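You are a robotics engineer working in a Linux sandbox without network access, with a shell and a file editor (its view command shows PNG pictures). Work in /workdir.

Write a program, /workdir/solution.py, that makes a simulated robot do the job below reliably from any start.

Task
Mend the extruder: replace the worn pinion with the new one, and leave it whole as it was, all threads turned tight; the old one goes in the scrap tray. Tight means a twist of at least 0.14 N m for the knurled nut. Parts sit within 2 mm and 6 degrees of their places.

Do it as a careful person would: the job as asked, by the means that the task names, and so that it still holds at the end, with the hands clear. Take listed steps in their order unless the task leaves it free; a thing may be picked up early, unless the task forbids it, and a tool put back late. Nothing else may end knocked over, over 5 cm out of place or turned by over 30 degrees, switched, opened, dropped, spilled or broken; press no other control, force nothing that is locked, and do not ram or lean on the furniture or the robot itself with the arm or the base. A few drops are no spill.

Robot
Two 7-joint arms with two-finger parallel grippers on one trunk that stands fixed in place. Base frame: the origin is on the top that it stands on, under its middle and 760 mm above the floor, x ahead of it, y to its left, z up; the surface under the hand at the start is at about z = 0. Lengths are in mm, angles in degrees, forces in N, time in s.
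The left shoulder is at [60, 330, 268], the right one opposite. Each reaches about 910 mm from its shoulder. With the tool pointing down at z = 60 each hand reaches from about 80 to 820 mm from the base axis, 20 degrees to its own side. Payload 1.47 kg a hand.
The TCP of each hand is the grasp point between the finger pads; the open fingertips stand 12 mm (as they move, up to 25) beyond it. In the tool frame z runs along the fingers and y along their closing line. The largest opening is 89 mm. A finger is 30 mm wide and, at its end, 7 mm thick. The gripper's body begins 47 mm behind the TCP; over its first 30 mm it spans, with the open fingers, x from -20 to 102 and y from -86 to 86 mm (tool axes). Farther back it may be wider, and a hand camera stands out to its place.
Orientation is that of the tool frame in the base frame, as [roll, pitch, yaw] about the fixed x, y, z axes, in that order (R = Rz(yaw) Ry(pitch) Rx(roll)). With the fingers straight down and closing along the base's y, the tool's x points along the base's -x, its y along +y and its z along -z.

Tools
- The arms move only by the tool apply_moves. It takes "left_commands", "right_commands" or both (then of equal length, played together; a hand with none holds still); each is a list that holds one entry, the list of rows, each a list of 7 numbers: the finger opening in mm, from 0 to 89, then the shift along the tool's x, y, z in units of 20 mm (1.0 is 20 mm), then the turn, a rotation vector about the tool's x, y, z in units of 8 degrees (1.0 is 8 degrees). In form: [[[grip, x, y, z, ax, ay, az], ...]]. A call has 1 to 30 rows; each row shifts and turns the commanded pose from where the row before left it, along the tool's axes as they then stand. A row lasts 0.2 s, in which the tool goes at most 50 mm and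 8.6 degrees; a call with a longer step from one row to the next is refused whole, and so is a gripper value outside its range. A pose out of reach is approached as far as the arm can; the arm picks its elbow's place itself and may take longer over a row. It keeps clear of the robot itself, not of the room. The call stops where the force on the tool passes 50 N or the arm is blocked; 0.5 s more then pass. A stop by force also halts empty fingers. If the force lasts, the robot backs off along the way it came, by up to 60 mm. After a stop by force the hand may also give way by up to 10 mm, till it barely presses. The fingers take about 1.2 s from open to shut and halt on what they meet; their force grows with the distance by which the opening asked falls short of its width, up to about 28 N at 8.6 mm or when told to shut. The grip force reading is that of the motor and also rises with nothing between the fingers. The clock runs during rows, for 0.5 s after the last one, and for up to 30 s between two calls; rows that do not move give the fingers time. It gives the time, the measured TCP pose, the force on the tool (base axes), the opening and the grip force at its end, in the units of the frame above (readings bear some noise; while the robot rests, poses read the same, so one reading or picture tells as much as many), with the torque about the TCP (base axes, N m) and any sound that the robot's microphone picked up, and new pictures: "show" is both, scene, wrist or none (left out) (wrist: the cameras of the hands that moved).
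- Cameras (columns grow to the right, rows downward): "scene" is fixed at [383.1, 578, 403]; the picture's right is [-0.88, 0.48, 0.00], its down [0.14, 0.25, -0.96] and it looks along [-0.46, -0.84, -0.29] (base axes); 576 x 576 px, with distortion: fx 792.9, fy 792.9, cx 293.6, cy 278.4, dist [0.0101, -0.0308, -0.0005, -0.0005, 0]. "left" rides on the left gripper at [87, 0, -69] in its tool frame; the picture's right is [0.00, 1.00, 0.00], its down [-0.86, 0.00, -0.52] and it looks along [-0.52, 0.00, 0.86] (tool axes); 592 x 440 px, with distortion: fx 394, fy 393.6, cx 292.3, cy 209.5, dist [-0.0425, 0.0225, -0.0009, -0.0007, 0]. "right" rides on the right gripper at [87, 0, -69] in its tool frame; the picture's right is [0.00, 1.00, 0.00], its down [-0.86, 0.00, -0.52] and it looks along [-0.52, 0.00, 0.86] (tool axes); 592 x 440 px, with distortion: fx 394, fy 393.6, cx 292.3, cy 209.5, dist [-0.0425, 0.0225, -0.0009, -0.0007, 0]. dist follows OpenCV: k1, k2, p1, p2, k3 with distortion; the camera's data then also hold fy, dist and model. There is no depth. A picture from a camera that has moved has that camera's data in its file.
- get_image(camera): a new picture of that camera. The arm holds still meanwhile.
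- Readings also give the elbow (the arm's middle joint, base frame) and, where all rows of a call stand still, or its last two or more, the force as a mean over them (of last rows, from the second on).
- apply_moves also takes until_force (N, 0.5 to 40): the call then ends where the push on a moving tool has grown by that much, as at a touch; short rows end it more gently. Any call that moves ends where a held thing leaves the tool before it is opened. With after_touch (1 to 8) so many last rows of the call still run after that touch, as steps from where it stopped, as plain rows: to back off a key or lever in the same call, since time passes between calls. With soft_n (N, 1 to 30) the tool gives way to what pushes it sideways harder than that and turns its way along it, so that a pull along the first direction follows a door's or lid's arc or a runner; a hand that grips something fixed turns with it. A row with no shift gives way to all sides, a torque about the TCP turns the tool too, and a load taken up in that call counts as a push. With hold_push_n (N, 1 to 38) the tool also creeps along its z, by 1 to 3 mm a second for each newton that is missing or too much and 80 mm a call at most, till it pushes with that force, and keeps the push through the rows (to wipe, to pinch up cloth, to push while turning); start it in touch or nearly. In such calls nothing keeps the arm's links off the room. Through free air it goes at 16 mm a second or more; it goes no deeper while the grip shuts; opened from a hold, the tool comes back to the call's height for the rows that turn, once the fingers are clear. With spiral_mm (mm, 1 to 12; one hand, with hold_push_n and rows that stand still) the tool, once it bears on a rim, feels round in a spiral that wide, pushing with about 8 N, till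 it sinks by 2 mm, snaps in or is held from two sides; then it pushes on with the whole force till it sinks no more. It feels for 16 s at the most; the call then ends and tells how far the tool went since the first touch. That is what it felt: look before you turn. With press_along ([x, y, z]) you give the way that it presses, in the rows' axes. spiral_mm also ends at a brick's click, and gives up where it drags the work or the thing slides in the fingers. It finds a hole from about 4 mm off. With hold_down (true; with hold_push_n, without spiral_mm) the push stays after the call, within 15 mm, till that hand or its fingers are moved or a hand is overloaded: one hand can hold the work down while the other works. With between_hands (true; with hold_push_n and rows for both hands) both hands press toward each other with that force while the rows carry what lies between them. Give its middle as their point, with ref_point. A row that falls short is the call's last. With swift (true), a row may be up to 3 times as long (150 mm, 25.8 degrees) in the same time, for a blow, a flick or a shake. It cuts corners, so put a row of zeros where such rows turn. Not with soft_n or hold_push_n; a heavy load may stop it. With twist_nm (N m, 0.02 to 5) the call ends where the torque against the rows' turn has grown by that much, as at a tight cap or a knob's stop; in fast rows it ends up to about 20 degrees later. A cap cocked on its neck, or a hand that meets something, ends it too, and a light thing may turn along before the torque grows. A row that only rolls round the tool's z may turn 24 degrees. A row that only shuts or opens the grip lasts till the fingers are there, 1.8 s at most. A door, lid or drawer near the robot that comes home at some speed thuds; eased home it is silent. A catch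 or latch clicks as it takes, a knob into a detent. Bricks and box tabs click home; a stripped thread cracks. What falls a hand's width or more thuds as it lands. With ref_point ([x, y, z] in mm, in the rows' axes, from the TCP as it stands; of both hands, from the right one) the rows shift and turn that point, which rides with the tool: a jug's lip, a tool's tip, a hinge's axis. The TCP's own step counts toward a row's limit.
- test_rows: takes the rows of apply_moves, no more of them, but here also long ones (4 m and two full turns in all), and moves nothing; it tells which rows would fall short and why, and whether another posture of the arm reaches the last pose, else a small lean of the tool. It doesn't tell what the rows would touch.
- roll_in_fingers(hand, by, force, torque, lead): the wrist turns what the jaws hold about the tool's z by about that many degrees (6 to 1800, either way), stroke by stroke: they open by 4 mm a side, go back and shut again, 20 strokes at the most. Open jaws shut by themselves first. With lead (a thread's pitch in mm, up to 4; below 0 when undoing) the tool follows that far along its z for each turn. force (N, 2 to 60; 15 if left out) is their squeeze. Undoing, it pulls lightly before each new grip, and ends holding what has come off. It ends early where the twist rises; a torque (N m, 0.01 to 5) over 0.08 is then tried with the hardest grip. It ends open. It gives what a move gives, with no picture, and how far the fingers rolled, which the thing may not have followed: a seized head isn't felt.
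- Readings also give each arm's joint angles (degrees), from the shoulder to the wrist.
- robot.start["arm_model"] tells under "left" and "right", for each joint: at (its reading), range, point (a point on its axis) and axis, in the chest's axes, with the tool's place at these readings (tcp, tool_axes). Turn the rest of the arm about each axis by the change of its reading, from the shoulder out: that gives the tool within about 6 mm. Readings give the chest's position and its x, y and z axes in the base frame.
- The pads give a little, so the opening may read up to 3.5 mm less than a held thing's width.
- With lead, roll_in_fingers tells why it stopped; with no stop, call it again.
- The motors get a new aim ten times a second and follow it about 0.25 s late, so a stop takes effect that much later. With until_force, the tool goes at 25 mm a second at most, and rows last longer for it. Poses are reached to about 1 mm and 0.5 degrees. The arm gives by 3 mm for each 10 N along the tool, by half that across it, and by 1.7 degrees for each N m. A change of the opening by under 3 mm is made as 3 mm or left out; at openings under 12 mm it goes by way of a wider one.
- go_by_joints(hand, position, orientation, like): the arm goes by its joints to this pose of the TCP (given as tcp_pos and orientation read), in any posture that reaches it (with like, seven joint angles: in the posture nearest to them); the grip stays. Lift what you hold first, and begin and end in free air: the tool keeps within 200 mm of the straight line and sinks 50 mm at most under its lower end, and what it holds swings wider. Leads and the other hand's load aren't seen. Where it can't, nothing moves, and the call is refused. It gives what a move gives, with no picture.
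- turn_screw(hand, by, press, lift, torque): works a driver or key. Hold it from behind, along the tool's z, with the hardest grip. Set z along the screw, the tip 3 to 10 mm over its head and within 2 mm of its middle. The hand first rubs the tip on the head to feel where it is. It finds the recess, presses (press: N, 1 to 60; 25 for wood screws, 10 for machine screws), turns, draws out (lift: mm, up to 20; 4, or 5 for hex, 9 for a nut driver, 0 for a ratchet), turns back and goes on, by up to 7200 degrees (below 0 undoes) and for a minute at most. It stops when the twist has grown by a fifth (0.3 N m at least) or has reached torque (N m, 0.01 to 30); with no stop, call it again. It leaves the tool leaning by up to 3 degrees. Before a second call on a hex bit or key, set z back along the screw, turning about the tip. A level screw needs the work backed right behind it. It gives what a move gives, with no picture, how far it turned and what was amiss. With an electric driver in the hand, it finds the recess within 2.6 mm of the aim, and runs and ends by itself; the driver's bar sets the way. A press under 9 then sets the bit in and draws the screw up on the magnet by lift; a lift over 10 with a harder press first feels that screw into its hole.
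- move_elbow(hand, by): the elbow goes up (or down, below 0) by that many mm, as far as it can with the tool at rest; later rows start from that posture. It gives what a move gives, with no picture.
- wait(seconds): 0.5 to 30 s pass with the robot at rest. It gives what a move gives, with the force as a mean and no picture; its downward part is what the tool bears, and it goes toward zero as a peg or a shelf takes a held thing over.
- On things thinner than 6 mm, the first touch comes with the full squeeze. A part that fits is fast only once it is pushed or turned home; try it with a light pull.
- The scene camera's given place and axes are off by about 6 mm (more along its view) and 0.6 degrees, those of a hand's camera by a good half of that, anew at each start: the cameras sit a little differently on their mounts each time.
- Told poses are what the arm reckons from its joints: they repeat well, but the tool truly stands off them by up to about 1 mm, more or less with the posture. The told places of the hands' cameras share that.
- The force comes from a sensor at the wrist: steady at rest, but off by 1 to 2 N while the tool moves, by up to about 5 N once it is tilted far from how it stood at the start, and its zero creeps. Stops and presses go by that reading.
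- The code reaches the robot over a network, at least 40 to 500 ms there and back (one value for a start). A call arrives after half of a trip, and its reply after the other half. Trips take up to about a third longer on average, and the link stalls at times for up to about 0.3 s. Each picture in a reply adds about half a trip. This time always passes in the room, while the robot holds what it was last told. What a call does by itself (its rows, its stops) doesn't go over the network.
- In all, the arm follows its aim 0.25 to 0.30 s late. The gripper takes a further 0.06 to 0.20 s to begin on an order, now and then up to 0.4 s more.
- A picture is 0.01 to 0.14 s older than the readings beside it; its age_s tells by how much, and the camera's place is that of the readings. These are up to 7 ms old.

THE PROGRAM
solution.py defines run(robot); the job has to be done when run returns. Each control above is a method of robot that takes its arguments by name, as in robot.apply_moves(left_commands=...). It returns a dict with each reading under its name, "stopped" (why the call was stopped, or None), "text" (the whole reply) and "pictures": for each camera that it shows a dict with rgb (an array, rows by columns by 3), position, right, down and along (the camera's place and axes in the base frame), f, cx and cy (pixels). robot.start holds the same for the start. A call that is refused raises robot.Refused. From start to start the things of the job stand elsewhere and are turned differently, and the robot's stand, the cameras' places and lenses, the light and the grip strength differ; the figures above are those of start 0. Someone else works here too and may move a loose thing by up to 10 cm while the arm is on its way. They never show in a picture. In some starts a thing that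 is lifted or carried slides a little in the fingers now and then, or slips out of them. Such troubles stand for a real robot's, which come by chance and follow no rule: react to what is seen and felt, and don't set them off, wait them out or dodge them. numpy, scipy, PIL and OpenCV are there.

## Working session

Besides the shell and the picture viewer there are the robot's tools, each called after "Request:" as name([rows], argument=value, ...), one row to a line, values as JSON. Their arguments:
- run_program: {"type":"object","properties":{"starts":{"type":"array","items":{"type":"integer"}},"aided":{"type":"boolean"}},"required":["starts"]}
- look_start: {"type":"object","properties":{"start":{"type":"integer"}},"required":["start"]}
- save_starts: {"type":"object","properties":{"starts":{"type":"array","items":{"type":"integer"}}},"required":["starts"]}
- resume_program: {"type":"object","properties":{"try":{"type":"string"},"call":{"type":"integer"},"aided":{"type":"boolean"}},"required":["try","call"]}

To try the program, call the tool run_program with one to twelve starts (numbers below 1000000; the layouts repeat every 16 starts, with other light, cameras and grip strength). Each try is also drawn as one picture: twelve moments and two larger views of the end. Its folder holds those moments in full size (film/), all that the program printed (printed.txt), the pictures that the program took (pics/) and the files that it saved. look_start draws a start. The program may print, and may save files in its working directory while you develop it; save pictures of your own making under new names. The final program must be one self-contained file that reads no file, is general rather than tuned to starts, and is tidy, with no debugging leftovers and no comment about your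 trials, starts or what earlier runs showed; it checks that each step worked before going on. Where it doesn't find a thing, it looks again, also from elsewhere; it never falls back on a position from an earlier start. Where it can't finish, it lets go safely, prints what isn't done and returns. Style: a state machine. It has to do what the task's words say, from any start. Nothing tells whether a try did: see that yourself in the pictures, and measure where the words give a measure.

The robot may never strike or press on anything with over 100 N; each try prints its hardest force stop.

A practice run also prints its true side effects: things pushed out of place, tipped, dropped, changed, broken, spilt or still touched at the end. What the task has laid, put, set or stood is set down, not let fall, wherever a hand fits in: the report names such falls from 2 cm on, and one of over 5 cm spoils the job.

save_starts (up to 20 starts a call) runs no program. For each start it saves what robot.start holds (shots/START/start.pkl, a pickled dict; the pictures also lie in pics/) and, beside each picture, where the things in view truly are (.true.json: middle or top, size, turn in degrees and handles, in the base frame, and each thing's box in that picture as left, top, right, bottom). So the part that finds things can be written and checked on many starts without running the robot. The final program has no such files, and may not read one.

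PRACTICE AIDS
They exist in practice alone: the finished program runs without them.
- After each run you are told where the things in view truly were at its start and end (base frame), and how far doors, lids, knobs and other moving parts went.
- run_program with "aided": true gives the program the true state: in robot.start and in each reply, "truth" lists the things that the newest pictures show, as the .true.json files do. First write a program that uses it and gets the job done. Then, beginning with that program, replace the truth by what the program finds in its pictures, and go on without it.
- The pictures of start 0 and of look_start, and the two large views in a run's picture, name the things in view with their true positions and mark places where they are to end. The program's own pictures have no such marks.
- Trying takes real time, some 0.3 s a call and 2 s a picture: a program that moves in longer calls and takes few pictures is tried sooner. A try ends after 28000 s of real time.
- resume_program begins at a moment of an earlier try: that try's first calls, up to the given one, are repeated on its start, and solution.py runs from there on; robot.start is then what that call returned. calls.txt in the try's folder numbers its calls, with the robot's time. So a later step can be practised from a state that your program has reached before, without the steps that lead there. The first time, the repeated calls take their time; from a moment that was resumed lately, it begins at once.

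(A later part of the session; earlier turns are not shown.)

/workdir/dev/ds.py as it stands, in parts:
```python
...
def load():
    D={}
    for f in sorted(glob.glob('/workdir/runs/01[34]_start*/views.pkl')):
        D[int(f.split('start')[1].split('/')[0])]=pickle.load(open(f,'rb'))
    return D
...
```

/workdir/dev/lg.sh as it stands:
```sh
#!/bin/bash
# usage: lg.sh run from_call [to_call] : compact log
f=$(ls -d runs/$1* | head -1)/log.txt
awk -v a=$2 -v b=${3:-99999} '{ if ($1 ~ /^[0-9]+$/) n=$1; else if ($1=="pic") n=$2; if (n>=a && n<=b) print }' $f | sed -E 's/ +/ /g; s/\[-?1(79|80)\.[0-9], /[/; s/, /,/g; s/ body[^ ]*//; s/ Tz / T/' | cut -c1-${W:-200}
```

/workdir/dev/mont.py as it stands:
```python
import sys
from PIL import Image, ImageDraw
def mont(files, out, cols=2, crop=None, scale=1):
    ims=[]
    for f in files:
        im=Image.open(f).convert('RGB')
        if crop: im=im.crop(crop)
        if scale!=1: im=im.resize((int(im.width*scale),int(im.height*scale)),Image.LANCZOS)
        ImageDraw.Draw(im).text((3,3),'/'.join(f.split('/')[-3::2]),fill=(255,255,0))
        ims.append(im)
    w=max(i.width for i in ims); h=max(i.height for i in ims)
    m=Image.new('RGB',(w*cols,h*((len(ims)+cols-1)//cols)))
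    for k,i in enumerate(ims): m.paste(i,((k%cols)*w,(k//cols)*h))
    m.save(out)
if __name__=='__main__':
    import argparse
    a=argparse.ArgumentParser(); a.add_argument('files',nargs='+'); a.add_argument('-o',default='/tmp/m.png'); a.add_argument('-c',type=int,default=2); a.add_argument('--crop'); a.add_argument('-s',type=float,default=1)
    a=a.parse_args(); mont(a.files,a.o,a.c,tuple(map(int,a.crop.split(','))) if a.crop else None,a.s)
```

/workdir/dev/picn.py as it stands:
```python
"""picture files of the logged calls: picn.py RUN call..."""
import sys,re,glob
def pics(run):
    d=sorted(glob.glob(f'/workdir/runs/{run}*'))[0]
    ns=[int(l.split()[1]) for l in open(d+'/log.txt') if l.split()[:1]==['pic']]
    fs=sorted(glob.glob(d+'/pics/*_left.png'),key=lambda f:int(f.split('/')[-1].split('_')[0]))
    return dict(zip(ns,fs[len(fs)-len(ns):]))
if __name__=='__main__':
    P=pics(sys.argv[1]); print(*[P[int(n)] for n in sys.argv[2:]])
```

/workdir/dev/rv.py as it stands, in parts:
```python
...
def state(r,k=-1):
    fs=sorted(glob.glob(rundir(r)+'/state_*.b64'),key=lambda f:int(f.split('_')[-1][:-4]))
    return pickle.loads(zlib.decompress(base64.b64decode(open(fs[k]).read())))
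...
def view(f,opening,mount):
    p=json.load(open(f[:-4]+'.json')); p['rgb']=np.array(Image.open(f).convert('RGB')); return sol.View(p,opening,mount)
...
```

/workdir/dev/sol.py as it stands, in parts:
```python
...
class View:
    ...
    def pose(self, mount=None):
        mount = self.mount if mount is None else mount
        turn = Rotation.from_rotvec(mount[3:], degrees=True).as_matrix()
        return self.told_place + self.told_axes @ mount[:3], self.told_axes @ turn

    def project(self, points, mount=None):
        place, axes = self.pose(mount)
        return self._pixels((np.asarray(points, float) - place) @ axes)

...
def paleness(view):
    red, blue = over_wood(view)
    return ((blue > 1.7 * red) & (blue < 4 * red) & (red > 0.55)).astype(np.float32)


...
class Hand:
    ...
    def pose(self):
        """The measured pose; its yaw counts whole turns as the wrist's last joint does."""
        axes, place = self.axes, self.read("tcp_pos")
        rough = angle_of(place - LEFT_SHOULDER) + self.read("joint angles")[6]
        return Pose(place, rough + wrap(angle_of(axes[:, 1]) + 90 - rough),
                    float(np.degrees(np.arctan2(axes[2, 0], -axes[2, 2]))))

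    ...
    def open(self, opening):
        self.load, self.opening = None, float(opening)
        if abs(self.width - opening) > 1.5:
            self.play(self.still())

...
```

Request:
run_program(starts=[128,148,137,138,139,141,143,147], aided=true)

```text
start 128: the program ran to its end; ended at 818 s after 430 calls; force stops 0; side effects: none; picture: runs/025_start128/film.png
truly, at the start (base frame, mm): idler roller middle [132.0, -86.0, 58.0], turned -90.0 degrees; pinion middle [199.0, -37.0, 9.0], turned 158.0 degrees; extruder cover middle [132.0, -73.0, 72.0], turned -90.0 degrees; knurled nut middle [132.0, -43.0, 83.0], turned -90.0 degrees; knurled nut middle [132.0, -103.0, 83.0], turned -90.0 degrees; worn pinion middle [132.0, -70.0, 59.0], turned -90.0 degrees; charger front sprung contact middle [485.0, -112.0, 32.0], slid to -0.0 (shut 0.0, open 7.0); cell charger test button middle [440.0, -175.0, 38.0], slid to -0.0 (shut 0.0, open 3.0); test cradle clamp middle [300.0, -243.0, 87.0], turned to 105.0 degrees (shut 0.0, open 105.0); plywood tag middle [345.0, -20.0, 3.0], turned -96.0 degrees; charger rear sprung contact middle [525.0, -112.0, 32.0], slid to -0.0 (shut 0.0, open 7.0); lithium cell middle [311.0, -141.0, 9.0], turned -85.0 degrees; cell charger middle [485.0, -145.0, 21.0], turned -90.0 degrees; drill charging dock middle [485.0, -5.0, 12.0], turned -90.0 degrees; cell charger power switch middle [445.0, -197.0, 16.0], turned to -12.0 degrees (shut -12.0, open 12.0); driver board middle [255.0, -10.0, 4.0], turned -82.0 degrees
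truly, at the end (base frame, mm): idler roller middle [132.0, -86.0, 58.0], turned -91.0 degrees; pinion middle [132.0, -70.0, 59.0], turned 68.0 degrees; extruder cover middle [132.0, -73.0, 72.0], turned -91.0 degrees; knurled nut middle [132.0, -43.0, 83.0], turned 69.0 degrees; knurled nut middle [132.0, -103.0, 83.0], turned 91.0 degrees; worn pinion middle [52.0, -189.0, 13.0], turned -45.0 degrees; scrap top [51.0, -198.0, 4.0], turned -80.0 degrees; extruder body middle [132.0, -73.0, 45.0], turned -91.0 degrees; solder reel middle [262.0, 90.0, 36.0], turned -90.0 degrees; driver board middle [255.0, -10.0, 4.0], turned -82.0 degrees; lithium cell middle [248.0, -131.0, 9.0], turned -85.0 degrees; plywood tag middle [345.0, -20.0, 3.0], turned -96.0 degrees; lithium cell middle [311.0, -141.0, 9.0], turned -85.0 degrees; test cradle clamp middle [300.0, -243.0, 87.0], turned to 105.0 degrees (shut 0.0, open 105.0); flux brush middle [215.0, -210.0, 10.0], turned -90.0 degrees; heat gun middle [325.0, -785.0, 97.0], turned -90.0 degrees
truly, parts that move: charger front sprung contact slides from 0 (shut) to 7 (open) mm: -0 at the start, -0 to -0 on the way, -0 at the end; cell charger test button slides from 0 (shut) to 3 (open) mm: -0 at the start, -0 to -0 on the way, -0 at the end; test cradle clamp turns from 0 (shut) to 105 (open) degrees: 105 at the start, 105 to 105 on the way, 105 at the end; charger rear sprung contact slides from 0 (shut) to 7 (open) mm: -0 at the start, -0 to -0 on the way, -0 at the end; cell charger power switch turns from -12 (shut) to 12 (open) degrees: -12 at the start, -12 to -12 on the way, -12 at the end; soldering station power switch turns from -12 (shut) to 12 (open) degrees: -12 at the start, -12 to -12 on the way, -12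 at the end; soldering station heat dial turns from 0 (shut) to 180 (open) degrees: 0 at the start, 0 to 0 on the way, 0 at the end
A nut is tight at 0.21 N m.
A nut is tight at 0.22 N m.
The extruder is mended, and the worn pinion is in the scrap tray.

start 148: the program ran to its end; ended at 978 s after 528 calls; force stops 0; side effects: none; picture: runs/025_start148/film.png
truly, at the start (base frame, mm): idler roller middle [132.0, -36.0, 58.0], turned -90.0 degrees; pinion middle [74.0, 54.0, 8.0], turned -87.0 degrees; extruder cover middle [132.0, -23.0, 72.0], turned -90.0 degrees; knurled nut middle [132.0, 7.0, 83.0], turned -90.0 degrees; knurled nut middle [132.0, -53.0, 83.0], turned -90.0 degrees; worn pinion middle [132.0, -20.0, 59.0], turned -90.0 degrees; bench power supply power switch middle [398.0, -300.0, 64.0], turned to -12.0 degrees (shut -12.0, open 12.0); bench power supply middle [481.0, -260.0, 75.0], turned -90.0 degrees; bench power supply volts dial middle [394.0, -238.0, 62.0], turned to 0.0 degrees (shut 0.0, open 270.0); red banana plug middle [343.0, -280.0, 33.0], turned -90.0 degrees; test cradle clamp middle [300.0, -193.0, 87.0], turned to 105.0 degrees (shut 0.0, open 105.0); red test lead middle [361.0, -321.0, 15.0]; reflow hot plate start button middle [411.0, -458.0, 23.0], slid to -0.0 (shut 0.0, open 3.0); reflow hot plate middle [490.0, -440.0, 32.0], turned -90.0 degrees; black banana plug middle [343.0, -240.0, 33.0], turned -90.0 degrees; reflow hot plate power switch middle [410.0, -492.0, 22.0], turned to -12.0 degrees (shut -12.0, open 12.0)
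truly, at the end (base frame, mm): idler roller middle [132.0, -36.0, 58.0], turned -90.0 degrees; pinion middle [132.0, -20.0, 59.0], turned -92.0 degrees; extruder cover middle [132.0, -23.0, 72.0], turned -91.0 degrees; knurled nut middle [132.0, 7.0, 83.0], turned 88.0 degrees; knurled nut middle [131.0, -53.0, 83.0], turned 81.0 degrees; worn pinion middle [108.0, -148.0, 13.0], turned -89.0 degrees; scrap top [107.0, -148.0, 4.0], turned -54.0 degrees; extruder body middle [132.0, -23.0, 45.0], turned -91.0 degrees; lithium cell middle [248.0, -81.0, 9.0], turned -85.0 degrees; driver board middle [255.0, 40.0, 4.0], turned -82.0 degrees; test cradle clamp middle [300.0, -193.0, 87.0], turned to 105.0 degrees (shut 0.0, open 105.0); lithium cell middle [311.0, -91.0, 9.0], turned -85.0 degrees; solder reel middle [262.0, 140.0, 36.0], turned -90.0 degrees; flux brush middle [215.0, -160.0, 10.0], turned -90.0 degrees; plywood tag middle [345.0, 30.0, 3.0], turned -96.0 degrees; scrap tray middle [107.0, -148.0, 11.0], turned -54.0 degrees
truly, parts that move: bench power supply power switch turns from -12 (shut) to 12 (open) degrees: -12 at the start, -12 to -12 on the way, -12 at the end; bench power supply volts dial turns from 0 (shut) to 270 (open) degrees: 0 at the start, 0 to 0 on the way, 0 at the end; test cradle clamp turns from 0 (shut) to 105 (open) degrees: 105 at the start, 105 to 105 on the way, 105 at the end; reflow hot plate start button slides from 0 (shut) to 3 (open) mm: -0 at the start, -0 to -0 on the way, -0 at the end; reflow hot plate power switch turns from -12 (shut) to 12 (open) degrees: -12 at the start, -12 to -12 on the way, -12 at the end; soldering station power switch turns from -12 (shut) to 12 (open) degrees: -12 at the start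, -12 to -12 on the way, -12 at the end; small monitor power switch turns from -12 (shut) to 12 (open) degrees: -12 at the start, -12 to -12 on the way, -12 at the end; cell charger test button slides from 0 (shut) to 3 (open) mm: -0 at the start, -0 to -0 on the way, -0 at the end
A nut is tight at 0.21 N m.
A nut is tight at 0.22 N m.
The extruder is mended, and the worn pinion is in the scrap tray.

start 137: the program ran to its end; ended at 817 s after 412 calls; force stops 0; side effects: none; picture: runs/025_start137/film.png
truly, at the start (base frame, mm): idler roller middle [132.0, -36.0, 58.0], turned -90.0 degrees; extruder cover middle [132.0, -23.0, 72.0], turned -90.0 degrees; knurled nut middle [132.0, 7.0, 83.0], turned -90.0 degrees; knurled nut middle [132.0, -53.0, 83.0], turned -90.0 degrees; worn pinion middle [132.0, -20.0, 59.0], turned -90.0 degrees; scrap top [95.0, -167.0, 4.0], turned -136.0 degrees; small monitor power switch middle [565.0, 145.0, 109.0], turned to -12.0 degrees (shut -12.0, open 12.0); soldering station power switch middle [310.0, 196.0, 59.0], turned to -12.0 degrees (shut -12.0, open 12.0); plywood tag middle [345.0, 30.0, 3.0], turned -96.0 degrees; test cradle clamp middle [300.0, -193.0, 87.0], turned to 105.0 degrees (shut 0.0, open 105.0); charger front sprung contact middle [485.0, -63.0, 32.0], slid to -0.0 (shut 0.0, open 7.0); bench power supply power switch middle [398.0, -300.0, 64.0], turned to -12.0 degrees (shut -12.0, open 12.0); drill charging dock middle [485.0, 45.0, 12.0], turned -90.0 degrees; bench power supply volts dial middle [394.0, -238.0, 62.0], turned to 0.0 degrees (shut 0.0, open 270.0); solder reel middle [262.0, 140.0, 36.0], turned -90.0 degrees; cell charger test button middle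 [440.0, -125.0, 38.0], slid to -0.0 (shut 0.0, open 3.0)
truly, at the end (base frame, mm): pinion middle [132.0, -20.0, 59.0], turned -129.0 degrees; extruder cover middle [132.0, -23.0, 72.0], turned -91.0 degrees; knurled nut middle [133.0, 7.0, 83.0], turned 71.0 degrees; knurled nut middle [131.0, -53.0, 83.0], turned 81.0 degrees; worn pinion middle [96.0, -166.0, 13.0], turned -45.0 degrees; scrap top [95.0, -167.0, 4.0], turned -136.0 degrees; extruder body middle [132.0, -23.0, 45.0], turned -91.0 degrees; lithium cell middle [248.0, -81.0, 9.0], turned -85.0 degrees; test cradle clamp middle [300.0, -193.0, 87.0], turned to 105.0 degrees (shut 0.0, open 105.0); driver board middle [255.0, 40.0, 4.0], turned -82.0 degrees; lithium cell middle [311.0, -91.0, 9.0], turned -85.0 degrees; solder reel middle [262.0, 140.0, 36.0], turned -90.0 degrees; flux brush middle [215.0, -160.0, 10.0], turned -90.0 degrees; plywood tag middle [345.0, 30.0, 3.0], turned -96.0 degrees; soldering station power switch middle [310.0, 196.0, 59.0], turned to -12.0 degrees (shut -12.0, open 12.0); heat gun middle [325.0, -735.0, 97.0], turned -90.0 degrees
truly, parts that move: small monitor power switch turns from -12 (shut) to 12 (open) degrees: -12 at the start, -12 to -12 on the way, -12 at the end; soldering station power switch turns from -12 (shut) to 12 (open) degrees: -12 at the start, -12 to -12 on the way, -12 at the end; test cradle clamp turns from 0 (shut) to 105 (open) degrees: 105 at the start, 105 to 105 on the way, 105 at the end; charger front sprung contact slides from 0 (shut) to 7 (open) mm: -0 at the start, -0 to -0 on the way, -0 at the end; bench power supply power switch turns from -12 (shut) to 12 (open) degrees: -12 at the start, -12 to -12 on the way,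 -12 at the end; bench power supply volts dial turns from 0 (shut) to 270 (open) degrees: 0 at the start, 0 to 0 on the way, 0 at the end; cell charger test button slides from 0 (shut) to 3 (open) mm: -0 at the start, -0 to -0 on the way, -0 at the end; charger rear sprung contact slides from 0 (shut) to 7 (open) mm: -0 at the start, -0 to -0 on the way, -0 at the end
A nut is tight at 0.22 N m.
A nut is tight at 0.21 N m.
The extruder is mended, and the worn pinion is in the scrap tray.

start 138: the program ran to its end; ended at 934 s after 486 calls; force stops 0; side effects: none; picture: runs/025_start138/film.png
truly, at the start (base frame, mm): idler roller middle [132.0, -36.0, 58.0], turned -90.0 degrees; pinion middle [175.0, 104.0, 9.0], turned -54.0 degrees; extruder cover middle [132.0, -23.0, 72.0], turned -90.0 degrees; knurled nut middle [132.0, 7.0, 83.0], turned -90.0 degrees; knurled nut middle [132.0, -53.0, 83.0], turned -90.0 degrees; worn pinion middle [132.0, -20.0, 59.0], turned -90.0 degrees; scrap top [129.0, -163.0, 4.0], turned -115.0 degrees; bench power supply middle [481.0, -260.0, 75.0], turned -90.0 degrees; bench power supply volts dial middle [394.0, -238.0, 62.0], turned to 0.0 degrees (shut 0.0, open 270.0); bench power supply power switch middle [398.0, -300.0, 64.0], turned to -12.0 degrees (shut -12.0, open 12.0); small monitor power switch middle [565.0, 145.0, 109.0], turned to -12.0 degrees (shut -12.0, open 12.0); test cradle clamp middle [300.0, -193.0, 87.0], turned to 105.0 degrees (shut 0.0, open 105.0); soldering station power switch middle [310.0, 196.0, 59.0], turned to -12.0 degrees (shut -12.0, open 12.0); plywood tag middle [345.0, 30.0, 3.0], turned -96.0 degrees; drill charging dock middle [485.0, 45.0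, 12.0], turned -90.0 degrees; charger front sprung contact middle [485.0, -63.0, 32.0], slid to -0.0 (shut 0.0, open 7.0)
truly, at the end (base frame, mm): idler roller middle [132.0, -36.0, 58.0], turned -97.0 degrees; pinion middle [132.0, -20.0, 59.0], turned -88.0 degrees; extruder cover middle [132.0, -23.0, 72.0], turned -91.0 degrees; knurled nut middle [132.0, 7.0, 83.0], turned 60.0 degrees; knurled nut middle [132.0, -53.0, 83.0], turned 65.0 degrees; worn pinion middle [129.0, -163.0, 13.0], turned -92.0 degrees; scrap top [129.0, -163.0, 4.0], turned -115.0 degrees; extruder body middle [132.0, -23.0, 45.0], turned -90.0 degrees; lithium cell middle [248.0, -81.0, 9.0], turned -85.0 degrees; test cradle clamp middle [300.0, -193.0, 87.0], turned to 105.0 degrees (shut 0.0, open 105.0); driver board middle [255.0, 40.0, 4.0], turned -82.0 degrees; lithium cell middle [311.0, -91.0, 9.0], turned -85.0 degrees; solder reel middle [262.0, 140.0, 36.0], turned -90.0 degrees; flux brush middle [215.0, -160.0, 10.0], turned -90.0 degrees; scrap tray middle [129.0, -163.0, 11.0], turned -115.0 degrees; heat gun middle [325.0, -735.0, 97.0], turned -90.0 degrees
truly, parts that move: bench power supply volts dial turns from 0 (shut) to 270 (open) degrees: 0 at the start, 0 to 0 on the way, 0 at the end; bench power supply power switch turns from -12 (shut) to 12 (open) degrees: -12 at the start, -12 to -12 on the way, -12 at the end; small monitor power switch turns from -12 (shut) to 12 (open) degrees: -12 at the start, -12 to -12 on the way, -12 at the end; test cradle clamp turns from 0 (shut) to 105 (open) degrees: 105 at the start, 105 to 105 on the way, 105 at the end; soldering station power switch turns from -12 (shut) to 12 (open) degrees: -12 at the start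, -12 to -12 on the way, -12 at the end; charger front sprung contact slides from 0 (shut) to 7 (open) mm: -0 at the start, -0 to -0 on the way, -0 at the end; cell charger test button slides from 0 (shut) to 3 (open) mm: -0 at the start, -0 to -0 on the way, -0 at the end; charger rear sprung contact slides from 0 (shut) to 7 (open) mm: -0 at the start, -0 to -0 on the way, -0 at the end
A nut is tight at 0.30 N m.
A nut is tight at 0.21 N m.
The extruder is mended, and the worn pinion is in the scrap tray.

start 139: the program ran to its end; ended at 708 s after 505 calls; force stops 0; side effects: none; picture: runs/025_start139/film.png
truly, at the start (base frame, mm): idler roller middle [132.0, -86.0, 58.0], turned -90.0 degrees; pinion middle [245.0, -65.0, 9.0], turned 126.0 degrees; extruder cover middle [132.0, -73.0, 72.0], turned -90.0 degrees; knurled nut middle [132.0, -43.0, 83.0], turned -90.0 degrees; knurled nut middle [132.0, -103.0, 83.0], turned -90.0 degrees; worn pinion middle [132.0, -70.0, 59.0], turned -90.0 degrees; charger front sprung contact middle [485.0, -112.0, 32.0], slid to -0.0 (shut 0.0, open 7.0); plywood tag middle [345.0, -20.0, 3.0], turned -96.0 degrees; cell charger test button middle [440.0, -175.0, 38.0], slid to -0.0 (shut 0.0, open 3.0); drill charging dock middle [485.0, -5.0, 12.0], turned -90.0 degrees; charger rear sprung contact middle [525.0, -112.0, 32.0], slid to -0.0 (shut 0.0, open 7.0); test cradle clamp middle [300.0, -243.0, 87.0], turned to 105.0 degrees (shut 0.0, open 105.0); soldering station power switch middle [310.0, 146.0, 59.0], turned to -12.0 degrees (shut -12.0, open 12.0); cell charger middle [485.0, -145.0, 21.0], turned -90.0 degrees; lithium cell middle [311.0, -141.0, 9.0], turned -85.0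 degrees; bench power supply power switch middle [398.0, -350.0, 64.0], turned to -12.0 degrees (shut -12.0, open 12.0)
truly, at the end (base frame, mm): idler roller middle [132.0, -86.0, 58.0], turned -98.0 degrees; pinion middle [132.0, -70.0, 59.0], turned 122.0 degrees; extruder cover middle [132.0, -73.0, 72.0], turned -91.0 degrees; knurled nut middle [133.0, -43.0, 83.0], turned 70.0 degrees; knurled nut middle [131.0, -103.0, 83.0], turned 73.0 degrees; worn pinion middle [64.0, -192.0, 13.0], turned -132.0 degrees; scrap top [77.0, -202.0, 4.0], turned -101.0 degrees; extruder body middle [132.0, -73.0, 45.0], turned -91.0 degrees; solder reel middle [262.0, 90.0, 36.0], turned -90.0 degrees; driver board middle [255.0, -10.0, 4.0], turned -82.0 degrees; lithium cell middle [248.0, -131.0, 9.0], turned -85.0 degrees; plywood tag middle [345.0, -20.0, 3.0], turned -96.0 degrees; lithium cell middle [311.0, -141.0, 9.0], turned -85.0 degrees; test cradle clamp middle [300.0, -243.0, 87.0], turned to 105.0 degrees (shut 0.0, open 105.0); flux brush middle [215.0, -210.0, 10.0], turned -90.0 degrees; heat gun middle [325.0, -785.0, 97.0], turned -90.0 degrees
truly, parts that move: charger front sprung contact slides from 0 (shut) to 7 (open) mm: -0 at the start, -0 to -0 on the way, -0 at the end; cell charger test button slides from 0 (shut) to 3 (open) mm: -0 at the start, -0 to -0 on the way, -0 at the end; charger rear sprung contact slides from 0 (shut) to 7 (open) mm: -0 at the start, -0 to -0 on the way, -0 at the end; test cradle clamp turns from 0 (shut) to 105 (open) degrees: 105 at the start, 105 to 105 on the way, 105 at the end; soldering station power switch turns from -12 (shut) to 12 (open) degrees: -12 at the start, -12 to -12 on the way, -12 at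 the end; bench power supply power switch turns from -12 (shut) to 12 (open) degrees: -12 at the start, -12 to -12 on the way, -12 at the end; soldering station heat dial turns from 0 (shut) to 180 (open) degrees: 0 at the start, 0 to 0 on the way, 0 at the end
A nut is tight at 0.24 N m.
A nut is tight at 0.22 N m.
The extruder is mended, and the worn pinion is in the scrap tray.

start 141: the program ran to its end; ended at 959 s after 605 calls; force stops 0; side effects: none; picture: runs/025_start141/film.png
truly, at the start (base frame, mm): idler roller middle [132.0, -36.0, 58.0], turned -90.0 degrees; extruder cover middle [132.0, -23.0, 72.0], turned -90.0 degrees; knurled nut middle [132.0, 7.0, 83.0], turned -90.0 degrees; knurled nut middle [132.0, -53.0, 83.0], turned -90.0 degrees; worn pinion middle [132.0, -20.0, 59.0], turned -90.0 degrees; scrap top [62.0, -179.0, 4.0], turned -75.0 degrees; small monitor power switch middle [565.0, 145.0, 109.0], turned to -12.0 degrees (shut -12.0, open 12.0); test cradle clamp middle [300.0, -193.0, 87.0], turned to 105.0 degrees (shut 0.0, open 105.0); bench power supply volts dial middle [394.0, -238.0, 62.0], turned to 0.0 degrees (shut 0.0, open 270.0); bench power supply power switch middle [398.0, -300.0, 64.0], turned to -12.0 degrees (shut -12.0, open 12.0); bench power supply middle [481.0, -260.0, 75.0], turned -90.0 degrees; black banana plug middle [343.0, -240.0, 33.0], turned -90.0 degrees; red banana plug middle [343.0, -280.0, 33.0], turned -90.0 degrees; black test lead middle [362.0, -199.0, 15.0]; cell charger test button middle [440.0, -125.0, 38.0], slid to -0.0 (shut 0.0, open 3.0); red test lead middle [361.0, -321.0, 15.0]
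truly, at the end (base frame, mm): idler roller middle [132.0, -36.0, 58.0], turned -93.0 degrees; pinion middle [132.0, -20.0, 59.0], turned 138.0 degrees; extruder cover middle [132.0, -23.0, 72.0], turned -91.0 degrees; knurled nut middle [132.0, 7.0, 83.0], turned 176.0 degrees; knurled nut middle [131.0, -53.0, 83.0], turned 88.0 degrees; worn pinion middle [64.0, -179.0, 13.0], turned -127.0 degrees; scrap top [62.0, -179.0, 4.0], turned -75.0 degrees; extruder body middle [132.0, -23.0, 45.0], turned -91.0 degrees; test cradle clamp middle [300.0, -193.0, 87.0], turned to 105.0 degrees (shut 0.0, open 105.0); lithium cell middle [248.0, -81.0, 9.0], turned -85.0 degrees; driver board middle [255.0, 40.0, 4.0], turned -82.0 degrees; lithium cell middle [311.0, -91.0, 9.0], turned -85.0 degrees; solder reel middle [262.0, 140.0, 36.0], turned -90.0 degrees; flux brush middle [215.0, -160.0, 10.0], turned -90.0 degrees; plywood tag middle [345.0, 30.0, 3.0], turned -96.0 degrees; soldering station power switch middle [310.0, 196.0, 59.0], turned to -12.0 degrees (shut -12.0, open 12.0)
truly, parts that move: small monitor power switch turns from -12 (shut) to 12 (open) degrees: -12 at the start, -12 to -12 on the way, -12 at the end; test cradle clamp turns from 0 (shut) to 105 (open) degrees: 105 at the start, 105 to 105 on the way, 105 at the end; bench power supply volts dial turns from 0 (shut) to 270 (open) degrees: 0 at the start, 0 to 0 on the way, 0 at the end; bench power supply power switch turns from -12 (shut) to 12 (open) degrees: -12 at the start, -12 to -12 on the way, -12 at the end; cell charger test button slides from 0 (shut) to 3 (open) mm: -0 at the start, -0 to -0 on the way, -0 at the end; charger rear sprung contact slides from 0 (shut) to 7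 (open) mm: -0 at the start, -0 to -0 on the way, -0 at the end; charger front sprung contact slides from 0 (shut) to 7 (open) mm: -0 at the start, -0 to -0 on the way, -0 at the end; soldering station power switch turns from -12 (shut) to 12 (open) degrees: -12 at the start, -12 to -12 on the way, -12 at the end
A nut is tight at 0.22 N m.
A nut is tight at 0.23 N m.
The extruder is mended, and the worn pinion is in the scrap tray.

start 143: the program ran to its end; ended at 1221 s after 730 calls; force stops 0; side effects: none; picture: runs/025_start143/film.png
truly, at the start (base frame, mm): pinion middle [164.0, 31.0, 9.0], turned 107.0 degrees; extruder cover middle [132.0, -73.0, 72.0], turned -90.0 degrees; knurled nut middle [132.0, -43.0, 83.0], turned -90.0 degrees; knurled nut middle [132.0, -103.0, 83.0], turned -90.0 degrees; scrap top [28.0, -188.0, 4.0], turned -102.0 degrees; small monitor power switch middle [565.0, 95.0, 109.0], turned to -12.0 degrees (shut -12.0, open 12.0); charger front sprung contact middle [485.0, -113.0, 32.0], slid to -0.0 (shut 0.0, open 7.0); drill charging dock middle [485.0, -5.0, 12.0], turned -90.0 degrees; bench power supply power switch middle [398.0, -350.0, 64.0], turned to -12.0 degrees (shut -12.0, open 12.0); charger rear sprung contact middle [525.0, -113.0, 32.0], slid to -0.0 (shut 0.0, open 7.0); reflow hot plate start button middle [411.0, -508.0, 23.0], slid to -0.0 (shut 0.0, open 3.0); blinker board middle [300.0, -480.0, 4.0], turned -102.0 degrees; reflow hot plate power switch middle [410.0, -542.0, 22.0], turned to -12.0 degrees (shut -12.0, open 12.0); wire reel middle [370.0, -580.0, 14.0], turned -90.0 degrees; sensor board middle [235.0, -460.0, 4.0], turned -85.0 degrees; cell charger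 test button middle [440.0, -175.0, 38.0], slid to -0.0 (shut 0.0, open 3.0)
truly, at the end (base frame, mm): idler roller middle [131.0, -86.0, 58.0], turned -90.0 degrees; pinion middle [132.0, -70.0, 59.0], turned -20.0 degrees; extruder cover middle [172.0, 18.0, 15.0], turned -158.0 degrees; knurled nut middle [172.0, -158.0, 7.0], turned -74.0 degrees; knurled nut middle [200.0, -73.0, 7.0], turned 16.0 degrees; worn pinion middle [28.0, -188.0, 13.0], turned -33.0 degrees; scrap top [28.0, -188.0, 4.0], turned -102.0 degrees; soldering station power switch middle [310.0, 146.0, 59.0], turned to -12.0 degrees (shut -12.0, open 12.0); solder reel middle [262.0, 90.0, 36.0], turned -90.0 degrees; soldering station heat dial middle [306.0, 184.0, 28.0], turned to 0.0 degrees (shut 0.0, open 180.0); soldering station middle [374.0, 190.0, 45.0], turned -90.0 degrees; heat gun middle [325.0, -785.0, 97.0], turned -90.0 degrees; driver board middle [255.0, -10.0, 4.0], turned -82.0 degrees; extruder body middle [132.0, -73.0, 45.0], turned -90.0 degrees; spliced lead middle [260.0, -650.0, 4.0], turned -80.0 degrees; tweezers middle [220.0, -585.0, 3.0], turned -2.0 degrees
truly, parts that move: small monitor power switch turns from -12 (shut) to 12 (open) degrees: -12 at the start, -12 to -12 on the way, -12 at the end; charger front sprung contact slides from 0 (shut) to 7 (open) mm: -0 at the start, -0 to -0 on the way, -0 at the end; bench power supply power switch turns from -12 (shut) to 12 (open) degrees: -12 at the start, -12 to -12 on the way, -12 at the end; charger rear sprung contact slides from 0 (shut) to 7 (open) mm: -0 at the start, -0 to -0 on the way, -0 at the end; reflow hot plate start button slides from 0 (shut) to 3 (open) mm: -0 at the start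, -0 to -0 on the way, -0 at the end; reflow hot plate power switch turns from -12 (shut) to 12 (open) degrees: -12 at the start, -12 to -12 on the way, -12 at the end; cell charger test button slides from 0 (shut) to 3 (open) mm: -0 at the start, -0 to -0 on the way, -0 at the end; soldering station power switch turns from -12 (shut) to 12 (open) degrees: -12 at the start, -12 to -12 on the way, -12 at the end
Setback while trying to fit the cover: the cover slipped out of the fingers
Setback while trying to retrieve a part that is not in its place: the cover is not to be found
Setback while trying to retrieve a part that is not in its place: the cover is not to be found
Setback while trying to retrieve a part that is not in its place: the cover is not to be found
Setback while trying to retrieve a part that is not in its place: the cover is not to be found
Setback while trying to retrieve a part that is not in its place: the cover is not to be found
Setback while trying to retrieve a part that is not in its place: the cover is not to be found
Setback while trying to retrieve a part that is not in its place: the cover is not to be found
Setback while trying to retrieve a part that is not in its place: the cover is not to be found
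Setback while trying to retrieve a part that is not in its place: the cover is not to be found
Setback while trying to retrieve a part that is not in its place: the cover is not to be found
Setback while trying to retrieve a part that is not in its place: the cover is not to be found
Setback while trying to retrieve a part that is not in its place: the cover is not to be found
Not done: retrieve a part that is not in its place; fit the cover; fit and tighten the nuts; check the work.

start 147: the program ran to its end; ended at 924 s after 843 calls; force stops 0; side effects: none; picture: runs/025_start147/film.png
truly, at the start (base frame, mm): idler roller middle [132.0, -36.0, 58.0], turned -90.0 degrees; extruder cover middle [132.0, -23.0, 72.0], turned -90.0 degrees; knurled nut middle [132.0, 7.0, 83.0], turned -90.0 degrees; knurled nut middle [132.0, -53.0, 83.0], turned -90.0 degrees; worn pinion middle [132.0, -20.0, 59.0], turned -90.0 degrees; scrap top [30.0, -118.0, 4.0], turned 12.0 degrees; test cradle clamp middle [300.0, -193.0, 87.0], turned to 105.0 degrees (shut 0.0, open 105.0); bench power supply volts dial middle [394.0, -238.0, 62.0], turned to 0.0 degrees (shut 0.0, open 270.0); small monitor power switch middle [565.0, 145.0, 109.0], turned to -12.0 degrees (shut -12.0, open 12.0); soldering station power switch middle [310.0, 196.0, 59.0], turned to -12.0 degrees (shut -12.0, open 12.0); bench power supply middle [481.0, -260.0, 75.0], turned -90.0 degrees; cell charger test button middle [440.0, -125.0, 38.0], slid to -0.0 (shut 0.0, open 3.0); bench power supply power switch middle [398.0, -300.0, 64.0], turned to -12.0 degrees (shut -12.0, open 12.0); black banana plug middle [343.0, -240.0, 33.0], turned -90.0 degrees; black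 test lead middle [362.0, -199.0, 15.0]; red banana plug middle [343.0, -280.0, 33.0], turned -90.0 degrees
truly, at the end (base frame, mm): idler roller middle [132.0, -36.0, 58.0], turned -90.0 degrees; pinion middle [208.0, -22.0, 9.0], turned -138.0 degrees; extruder cover middle [156.0, -43.0, 65.0], turned -66.0 degrees; knurled nut middle [155.0, 77.0, 7.0], turned 107.0 degrees; knurled nut middle [196.0, 38.0, 7.0], turned 47.0 degrees; worn pinion middle [132.0, -20.0, 59.0], turned -89.0 degrees; scrap top [30.0, -118.0, 4.0], turned 12.0 degrees; soldering station power switch middle [310.0, 196.0, 59.0], turned to -12.0 degrees (shut -12.0, open 12.0); solder reel middle [262.0, 140.0, 36.0], turned -90.0 degrees; soldering station heat dial middle [306.0, 234.0, 28.0], turned to 0.0 degrees (shut 0.0, open 180.0); heat gun middle [325.0, -735.0, 97.0], turned -90.0 degrees; soldering station middle [374.0, 240.0, 45.0], turned -90.0 degrees; driver board middle [255.0, 40.0, 4.0], turned -82.0 degrees; extruder body middle [132.0, -23.0, 45.0], turned -90.0 degrees; plywood tag middle [345.0, 30.0, 3.0], turned -96.0 degrees; spliced lead middle [260.0, -600.0, 4.0], turned -80.0 degrees
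truly, parts that move: test cradle clamp turns from 0 (shut) to 105 (open) degrees: 105 at the start, 105 to 105 on the way, 105 at the end; bench power supply volts dial turns from 0 (shut) to 270 (open) degrees: 0 at the start, 0 to 0 on the way, 0 at the end; small monitor power switch turns from -12 (shut) to 12 (open) degrees: -12 at the start, -12 to -12 on the way, -12 at the end; soldering station power switch turns from -12 (shut) to 12 (open) degrees: -12 at the start, -12 to -12 on the way, -12 at the end; cell charger test button slides from 0 (shut) to 3 (open) mm: -0 at the start, -0 to -0 on the way, -0 at the end; bench power supply power switch turns from -12 (shut) to 12 (open) degrees: -12 at the start, -12 to -12 on the way, -12 at the end; soldering station heat dial turns from 0 (shut) to 180 (open) degrees: 0 at the start, 0 to 0 on the way, 0 at the end; charger front sprung contact slides from 0 (shut) to 7 (open) mm: -0 at the start, -0 to -0 on the way, -0 at the end
Setback while trying to take off the cover: the cover slipped out of the fingers
Setback while trying to retrieve a part that is not in its place: the cover is not to be found
Setback while trying to retrieve a part that is not in its place: the cover is not to be found
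Setback while trying to retrieve a part that is not in its place: the cover is not to be found
Setback while trying to retrieve a part that is not in its place: the cover is not to be found
Setback while trying to retrieve a part that is not in its place: the cover is not to be found
Setback while trying to retrieve a part that is not in its place: the cover is not to be found
Setback while trying to retrieve a part that is not in its place: the cover is not to be found
Setback while trying to retrieve a part that is not in its place: the cover is not to be found
Setback while trying to retrieve a part that is not in its place: the cover is not to be found
Setback while trying to retrieve a part that is not in its place: the cover is not to be found
Setback while trying to retrieve a part that is not in its place: the cover is not to be found
Setback while trying to retrieve a part that is not in its place: the cover is not to be found
Not done: retrieve a part that is not in its place; put the worn pinion in the scrap tray; fit the new pinion; fit the cover; fit and tighten the nuts; check the work.
```

```bash
cd /workdir; grep -n '!!\|==' runs/025_start143/log.txt | head -14; grep -n '!!\|==' runs/025_start147/log.txt | head -12; for r in 143 147; do n=$(grep -m1 'on_recover call' runs/025_start$r/log.txt | awk '{print $4}'); echo "--- $r $n"; W=200 dev/lg.sh 025_start$r $((n-8)) $((n+14)) | grep -v '^ choose'; done
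```

```text
1:== on_get_ready call 0 t 0
5:== on_survey call 2 t 7.9
41:== on_set_out call 41 t 55.5
45:== on_undo_nut call 43 t 55.5
117:== on_undo_nut call 104 t 177.4
186:== on_lift_cover call 162 t 301.0
215:== on_scrap_worn call 183 t 331.5
240:== on_fit_pinion call 204 t 363.1
274:== on_fit_cover call 228 t 398.1
295:!! slide_on Slipped('the cover slipped out of the fingers')
296:!! on_fit_cover Slipped('the cover slipped out of the fingers')
297:== on_recover call 243 t 422.4
301:== on_retrieve call 245 t 425.2
332:!! find Trouble('the cover is not to be found')
1:== on_get_ready call 0 t 0
5:== on_survey call 2 t 7.9
43:== on_set_out call 53 t 61.9
76:== on_undo_nut call 211 t 92.5
147:== on_undo_nut call 271 t 205.6
217:== on_lift_cover call 330 t 319.6
238:!! lower Slipped('the cover slipped out of the fingers')
239:!! on_lift_cover Slipped('the cover slipped out of the fingers')
240:== on_recover call 346 t 339.9
244:== on_retrieve call 348 t 342.5
275:!! find Trouble('the cover is not to be found')
276:!! on_retrieve Trouble('the cover is not to be found')
--- 143 243
 235 412.4 7 [175.1,86.0,51.7] [-0.1,179.4] F [0.2,0.7,0.7] T0.01 w 41.6 J7 -73.6 {'until_force': 7} 
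 pic 236 pinion[132,-70,59]-20/0 cover[174,86,4]179/0 knurle[172,-158,7]-74/0 knurle[200,-73,7]16/0 scrap[28,-188,11]-102/0
 sight <cover [175. 86.3 0. ] -0.6 hold [-0.7 0.7 22.6]> -> True
 237 413.8 2 [175.2,86.1,44.8] [-0.1,179.4] F [0.2,0.4,0.7] T0.02 w 41.6 J7 -73.0 {'until_force': 7} 
 238 416.1 8 [175.1,86.1,26.7] [0.0,179.4] F [0.2,0.8,0.6] T0.02 w 41.6 J7 -70.8 {'until_force': 4.0} 
 239 417.6 1 [175.0,86.1,26.7] [0.0,179.4] F [0.3,0.7,0.8] T0.02 w 29.9 J7 -70.8 
 close_on <cover [175. 86.3 0. ] -0.6 hold [ 0. 0. 22.7]> P([175. 86.3 26.5] -181 0) 42.00 -> True
 pic 240 pinion[132,-70,59]-20/0 cover[174,86,4]179/0 knurle[172,-158,7]-74/0 knurle[200,-73,7]16/0 scrap[28,-188,11]-102/0
 sight <cover [175.1 86.9 0. ] -0.5 hold [ 0. 0. 22.7]> -> True
 check_hold <cover [175.1 86.9 0. ] -0.5 hold [-0.1 0.8 22.7]> -> 0.86
 241 419.1 3 [175.1,86.4,38.7] [-0.1,179.4] F [0.1,0.4,0.3] T0.01 w 29.9 J7 -72.3 
 pick <cover [175.1 86.9 0. ] -0.5 hold [-0.1 0.8 22.7]> -> P([175. 86.3 26.5] -181 0)
 243 422.4 T1 18 [148.7,-12.7,129.2] [0.1,-124.3] F [0.1,0.5,0.6] T0.02 w 0.0 J7 -26.0 stopped in row 13 (left hand): the held thing left the tool; the commanded pose is now the measured one
!! slide_on Slipped('the cover slipped out of the fingers')
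!! on_fit_cover Slipped('the cover slipped out of the fingers')
== on_recover call 243 t 422.4
 244 423.7 1 [148.9,-12.7,129.3] [0.0,-124.4] F [-0.1,0.5,0.6] T0.02 w 22.1 J7 -26.0 
 245 425.2 4 [148.6,-12.3,169.9] [0.0,-124.4] F [0.0,0.4,0.5] T0.01 w 22.1 J7 -25.7 
 on_recover -> State.RETRIEVE
== on_retrieve call 245 t 425.2
 247 427.1 T1 5 [148.7,-11.4,205.8] [0.3,-120.0] F [-0.1,0.4,0.4] T0.01 w 22.1 J7 -21.3 
 pic 248 pinion[132,-70,59]-20/0 cover[172,18,15]-158/90 knurle[172,-158,7]-74/0 knurle[200,-73,7]16/0 scrap[28,-188,11]-102/0
 250 432.1 T1 19 [148.0,-12.1,205.1] [0.4,-0.1] F [0.1,0.6,0.6] T0.02 w 22.1 J7 86.1 
 pic 251 pinion[132,-70,59]-20/0 cover[172,18,15]-158/90 knurle[172,-158,7]-74/0 knurle[200,-73,7]16/0 wornp[28,-188,13]-33/0 scrap[28,-188,11]-102/0
 253 439.2 T1 30 [149.5,-13.0,205.3] [0.2,150.2] F [0.1,0.6,0.4] T0.02 w 22.1 J7 -98.6 
 254 440.1 1 [149.4,-12.8,205.2] [0.2,150.3] F [0.0,0.6,0.5] T0.02 w 22.1 J7 -98.5 
 pic 255 pinion[132,-70,59]-20/0 cover[172,18,15]-158/90 knurle[172,-158,7]-74/0 knurle[200,-73,7]16/0 wornp[28,-188,13]-33/0 scrap[28,-188,11]-102/0
 257 450.6 T1 29 [183.8,154.3,293.9] [-12.1,-20.2] F [0.0,0.6,0.4] T0.0 w 22.1 J7 52.3 
--- 147 346
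 338 330.4 2 [131.7,-21.9,124.6] [0.0,-89.5] F [0.6,0.2,0.1] T0.0 w 41.5 J7 5.3 
 339 331.8 4 [132.8,-22.8,108.7] [0.0,-89.5] F [0.8,0.4,0.2] T0.0 w 41.5 J7 3.6 {'until_force': 7} 
 340 333.6 6 [132.0,-22.3,94.2] [0.0,-89.5] F [0.7,0.3,-0.1] T0.0 w 41.5 J7 1.9 {'until_force': 4.0} 
 341 335.0 1 [132.1,-22.5,94.3] [0.0,-89.5] F [0.8,0.3,0.3] T0.0 w 30.0 J7 1.9 
 close_on <cover [132.5 -22.2 68. ] 90.6 hold [-0.3 -0. 22.3]> P([132.5 -22.2 94.5] -89 0) 42.00 -> True
 pic 342 pinion[208,-22,9]-138/0 cover[132,-23,72]-90/0 knurle[155,77,7]107/0 knurle[196,38,7]47/0 wornp[132,-20,59]-89/0 scrap[30,-118,11]12/0
 sight <cover [132.4 -21.6 68. ] 90.7 hold [-0.3 -0. 22.3]> -> True
 check_hold <cover [132.4 -21.6 68. ] 90.7 hold [-0.9 -0.3 22.3]> -> 0.65
 343 336.7 5 [132.3,-22.3,97.4] [0.0,-89.5] F [0.9,0.7,-0.3] T-0.01 w 30.0 J7 2.3 
 pulls_back 3 -0.90 -> False
 344 338.2 5 [132.5,-22.4,115.8] [0.0,-89.5] F [0.5,0.2,0.0] T0.0 w 30.0 J7 4.0 
 346 339.9 T1 6 [134.3,-108.1,130.2] [-0.1,-89.7] F [0.9,0.1,0.1] T0.01 w 0.0 J7 -14.6 stopped in row 5 (left hand): the held thing left the tool; the commanded pose is now the measured one
!! lower Slipped('the cover slipped out of the fingers')
!! on_lift_cover Slipped('the cover slipped out of the fingers')
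== on_recover call 346 t 339.9
 347 341.1 1 [134.1,-108.2,130.3] [-0.1,-89.7] F [0.6,0.3,0.1] T0.0 w 22.1 J7 -14.6 
 348 342.5 4 [134.4,-107.9,170.2] [-0.1,-89.7] F [0.7,0.3,0.0] T0.0 w 22.1 J7 -8.2 
 on_recover -> State.RETRIEVE
== on_retrieve call 348 t 342.5
 350 344.1 T1 5 [134.6,-76.9,163.5] [-10.1,-90.2] F [0.9,0.3,0.0] T-0.02 w 22.1 J7 5.5 
 pic 351 pinion[208,-22,9]-138/0 cover[156,-43,65]-66/90 knurle[155,77,7]107/0 knurle[196,38,7]47/0 wornp[132,-20,59]-89/0 scrap[30,-118,11]12/0
 353 348.9 T1 20 [135.9,-108.8,165.4] [-0.1,150.2] F [0.7,0.4,-0.1] T0.0 w 22.1 J7 -103.1 
 pic 354 pinion[208,-22,9]-138/0 cover[156,-43,65]-66/90 knurle[155,77,7]107/0 knurle[196,38,7]47/0 wornp[132,-20,59]-89/0 scrap[30,-118,11]12/0
 356 355.6 T1 30 [133.1,-107.4,165.5] [-0.1,7.6] F [0.4,0.4,0.3] T0.0 w 22.1 J7 89.5 
 357 357.2 5 [133.0,-107.6,165.7] [-0.1,29.6] F [0.7,0.1,0.3] T0.0 w 22.1 J7 111.6 
 pic 358 cover[156,-43,65]-66/90 knurle[155,77,7]107/0 knurle[196,38,7]47/0 wornp[132,-20,59]-89/0 scrap[30,-118,11]12/0
 360 360.6 T1 10 [183.0,154.8,293.0] [-11.8,-19.7] F [0.7,-0.2,0.0] T0.0 w 22.1 J7 84.2 
```

```bash
cd /workdir; python3 dev/mont.py $(python3 dev/picn.py 025_start143 248 251 255) $(python3 dev/picn.py 025_start147 351 354 358) -c 3 -s 0.9
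```

```text
(no output)
```

View /tmp/m.png

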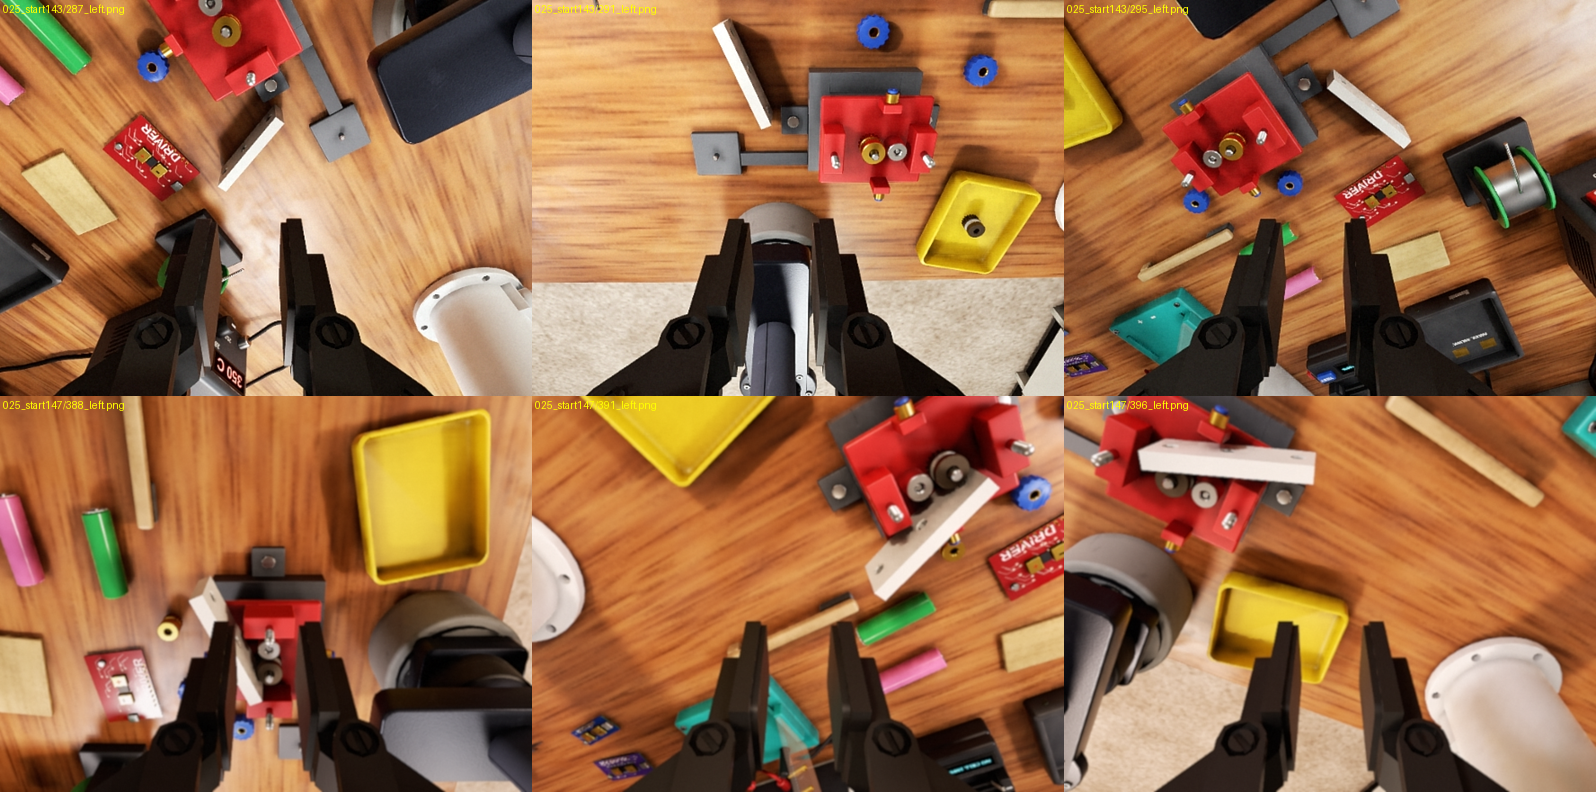

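```bash
cd /workdir; f=$(ls shots/0/pics/*left.true.json shots/0/*.true.json 2>/dev/null | head -1); python3 - "$f" <<'E'
import json,sys
d=json.load(open(sys.argv[1])); d=d if isinstance(d,list) else d.get('things',d)
for t in d:
    if any(k in t['name'] for k in ('cover','knurled','pinion','extruder')): print(t)
E
python3 - <<'E'
import sys; sys.path.insert(0,'/workdir/dev')
from rv import *; import sol; from sol import *; from picn import pics
ims=[]
for r,c in (('025_start143',(172,18,15)),('025_start147',(156,-43,65))):
    P=pics(r); m=state(r)['mount']; row=[]
    ns=[n for n in sorted(P) if n>(245 if '143' in r else 348)][:8]
    for n in ns:
        v=view(P[n],22,m); u=v.project(np.array(c,float)).astype(int); k=int(50*394/np.linalg.norm(v.pose()[0]-c))
        im=Image.fromarray(v.rgb.astype(np.uint8)).crop((u[0]-k,u[1]-k,u[0]+k,u[1]+k)).resize((200,200),Image.LANCZOS)
        pm=Image.fromarray((paleness(v)*200+55*(1-v.clear)).astype(np.uint8)).crop((u[0]-k,u[1]-k,u[0]+k,u[1]+k)).resize((200,200)).convert('RGB')
        row.append(np.vstack([im,pm]))
    ims.append(np.hstack(row))
Image.fromarray(np.vstack(ims)).save('/tmp/m.png')
E
```

```text
{'name': 'pinion', 'centre': [199.0, -37.0, 9.0], 'size': [16.0, 16.0, 17.0], 'yaw': 158.0, 'tilt': 0, 'foot_top_z': [0.0, 17.0]}
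{'name': 'extruder cover', 'centre': [132.0, -73.0, 72.0], 'size': [76.0, 30.0, 8.0], 'yaw': -90.0, 'tilt': 0, 'foot_top_z': [68.0, 76.0]}
{'name': 'knurled nut', 'centre': [132.0, -43.0, 83.0], 'size': [22.0, 22.0, 14.0], 'yaw': -90.0, 'tilt': 0, 'foot_top_z': [76.0, 90.0]}
{'name': 'knurled nut', 'centre': [132.0, -103.0, 83.0], 'size': [22.0, 22.0, 14.0], 'yaw': -90.0, 'tilt': 0, 'foot_top_z': [76.0, 90.0]}
```

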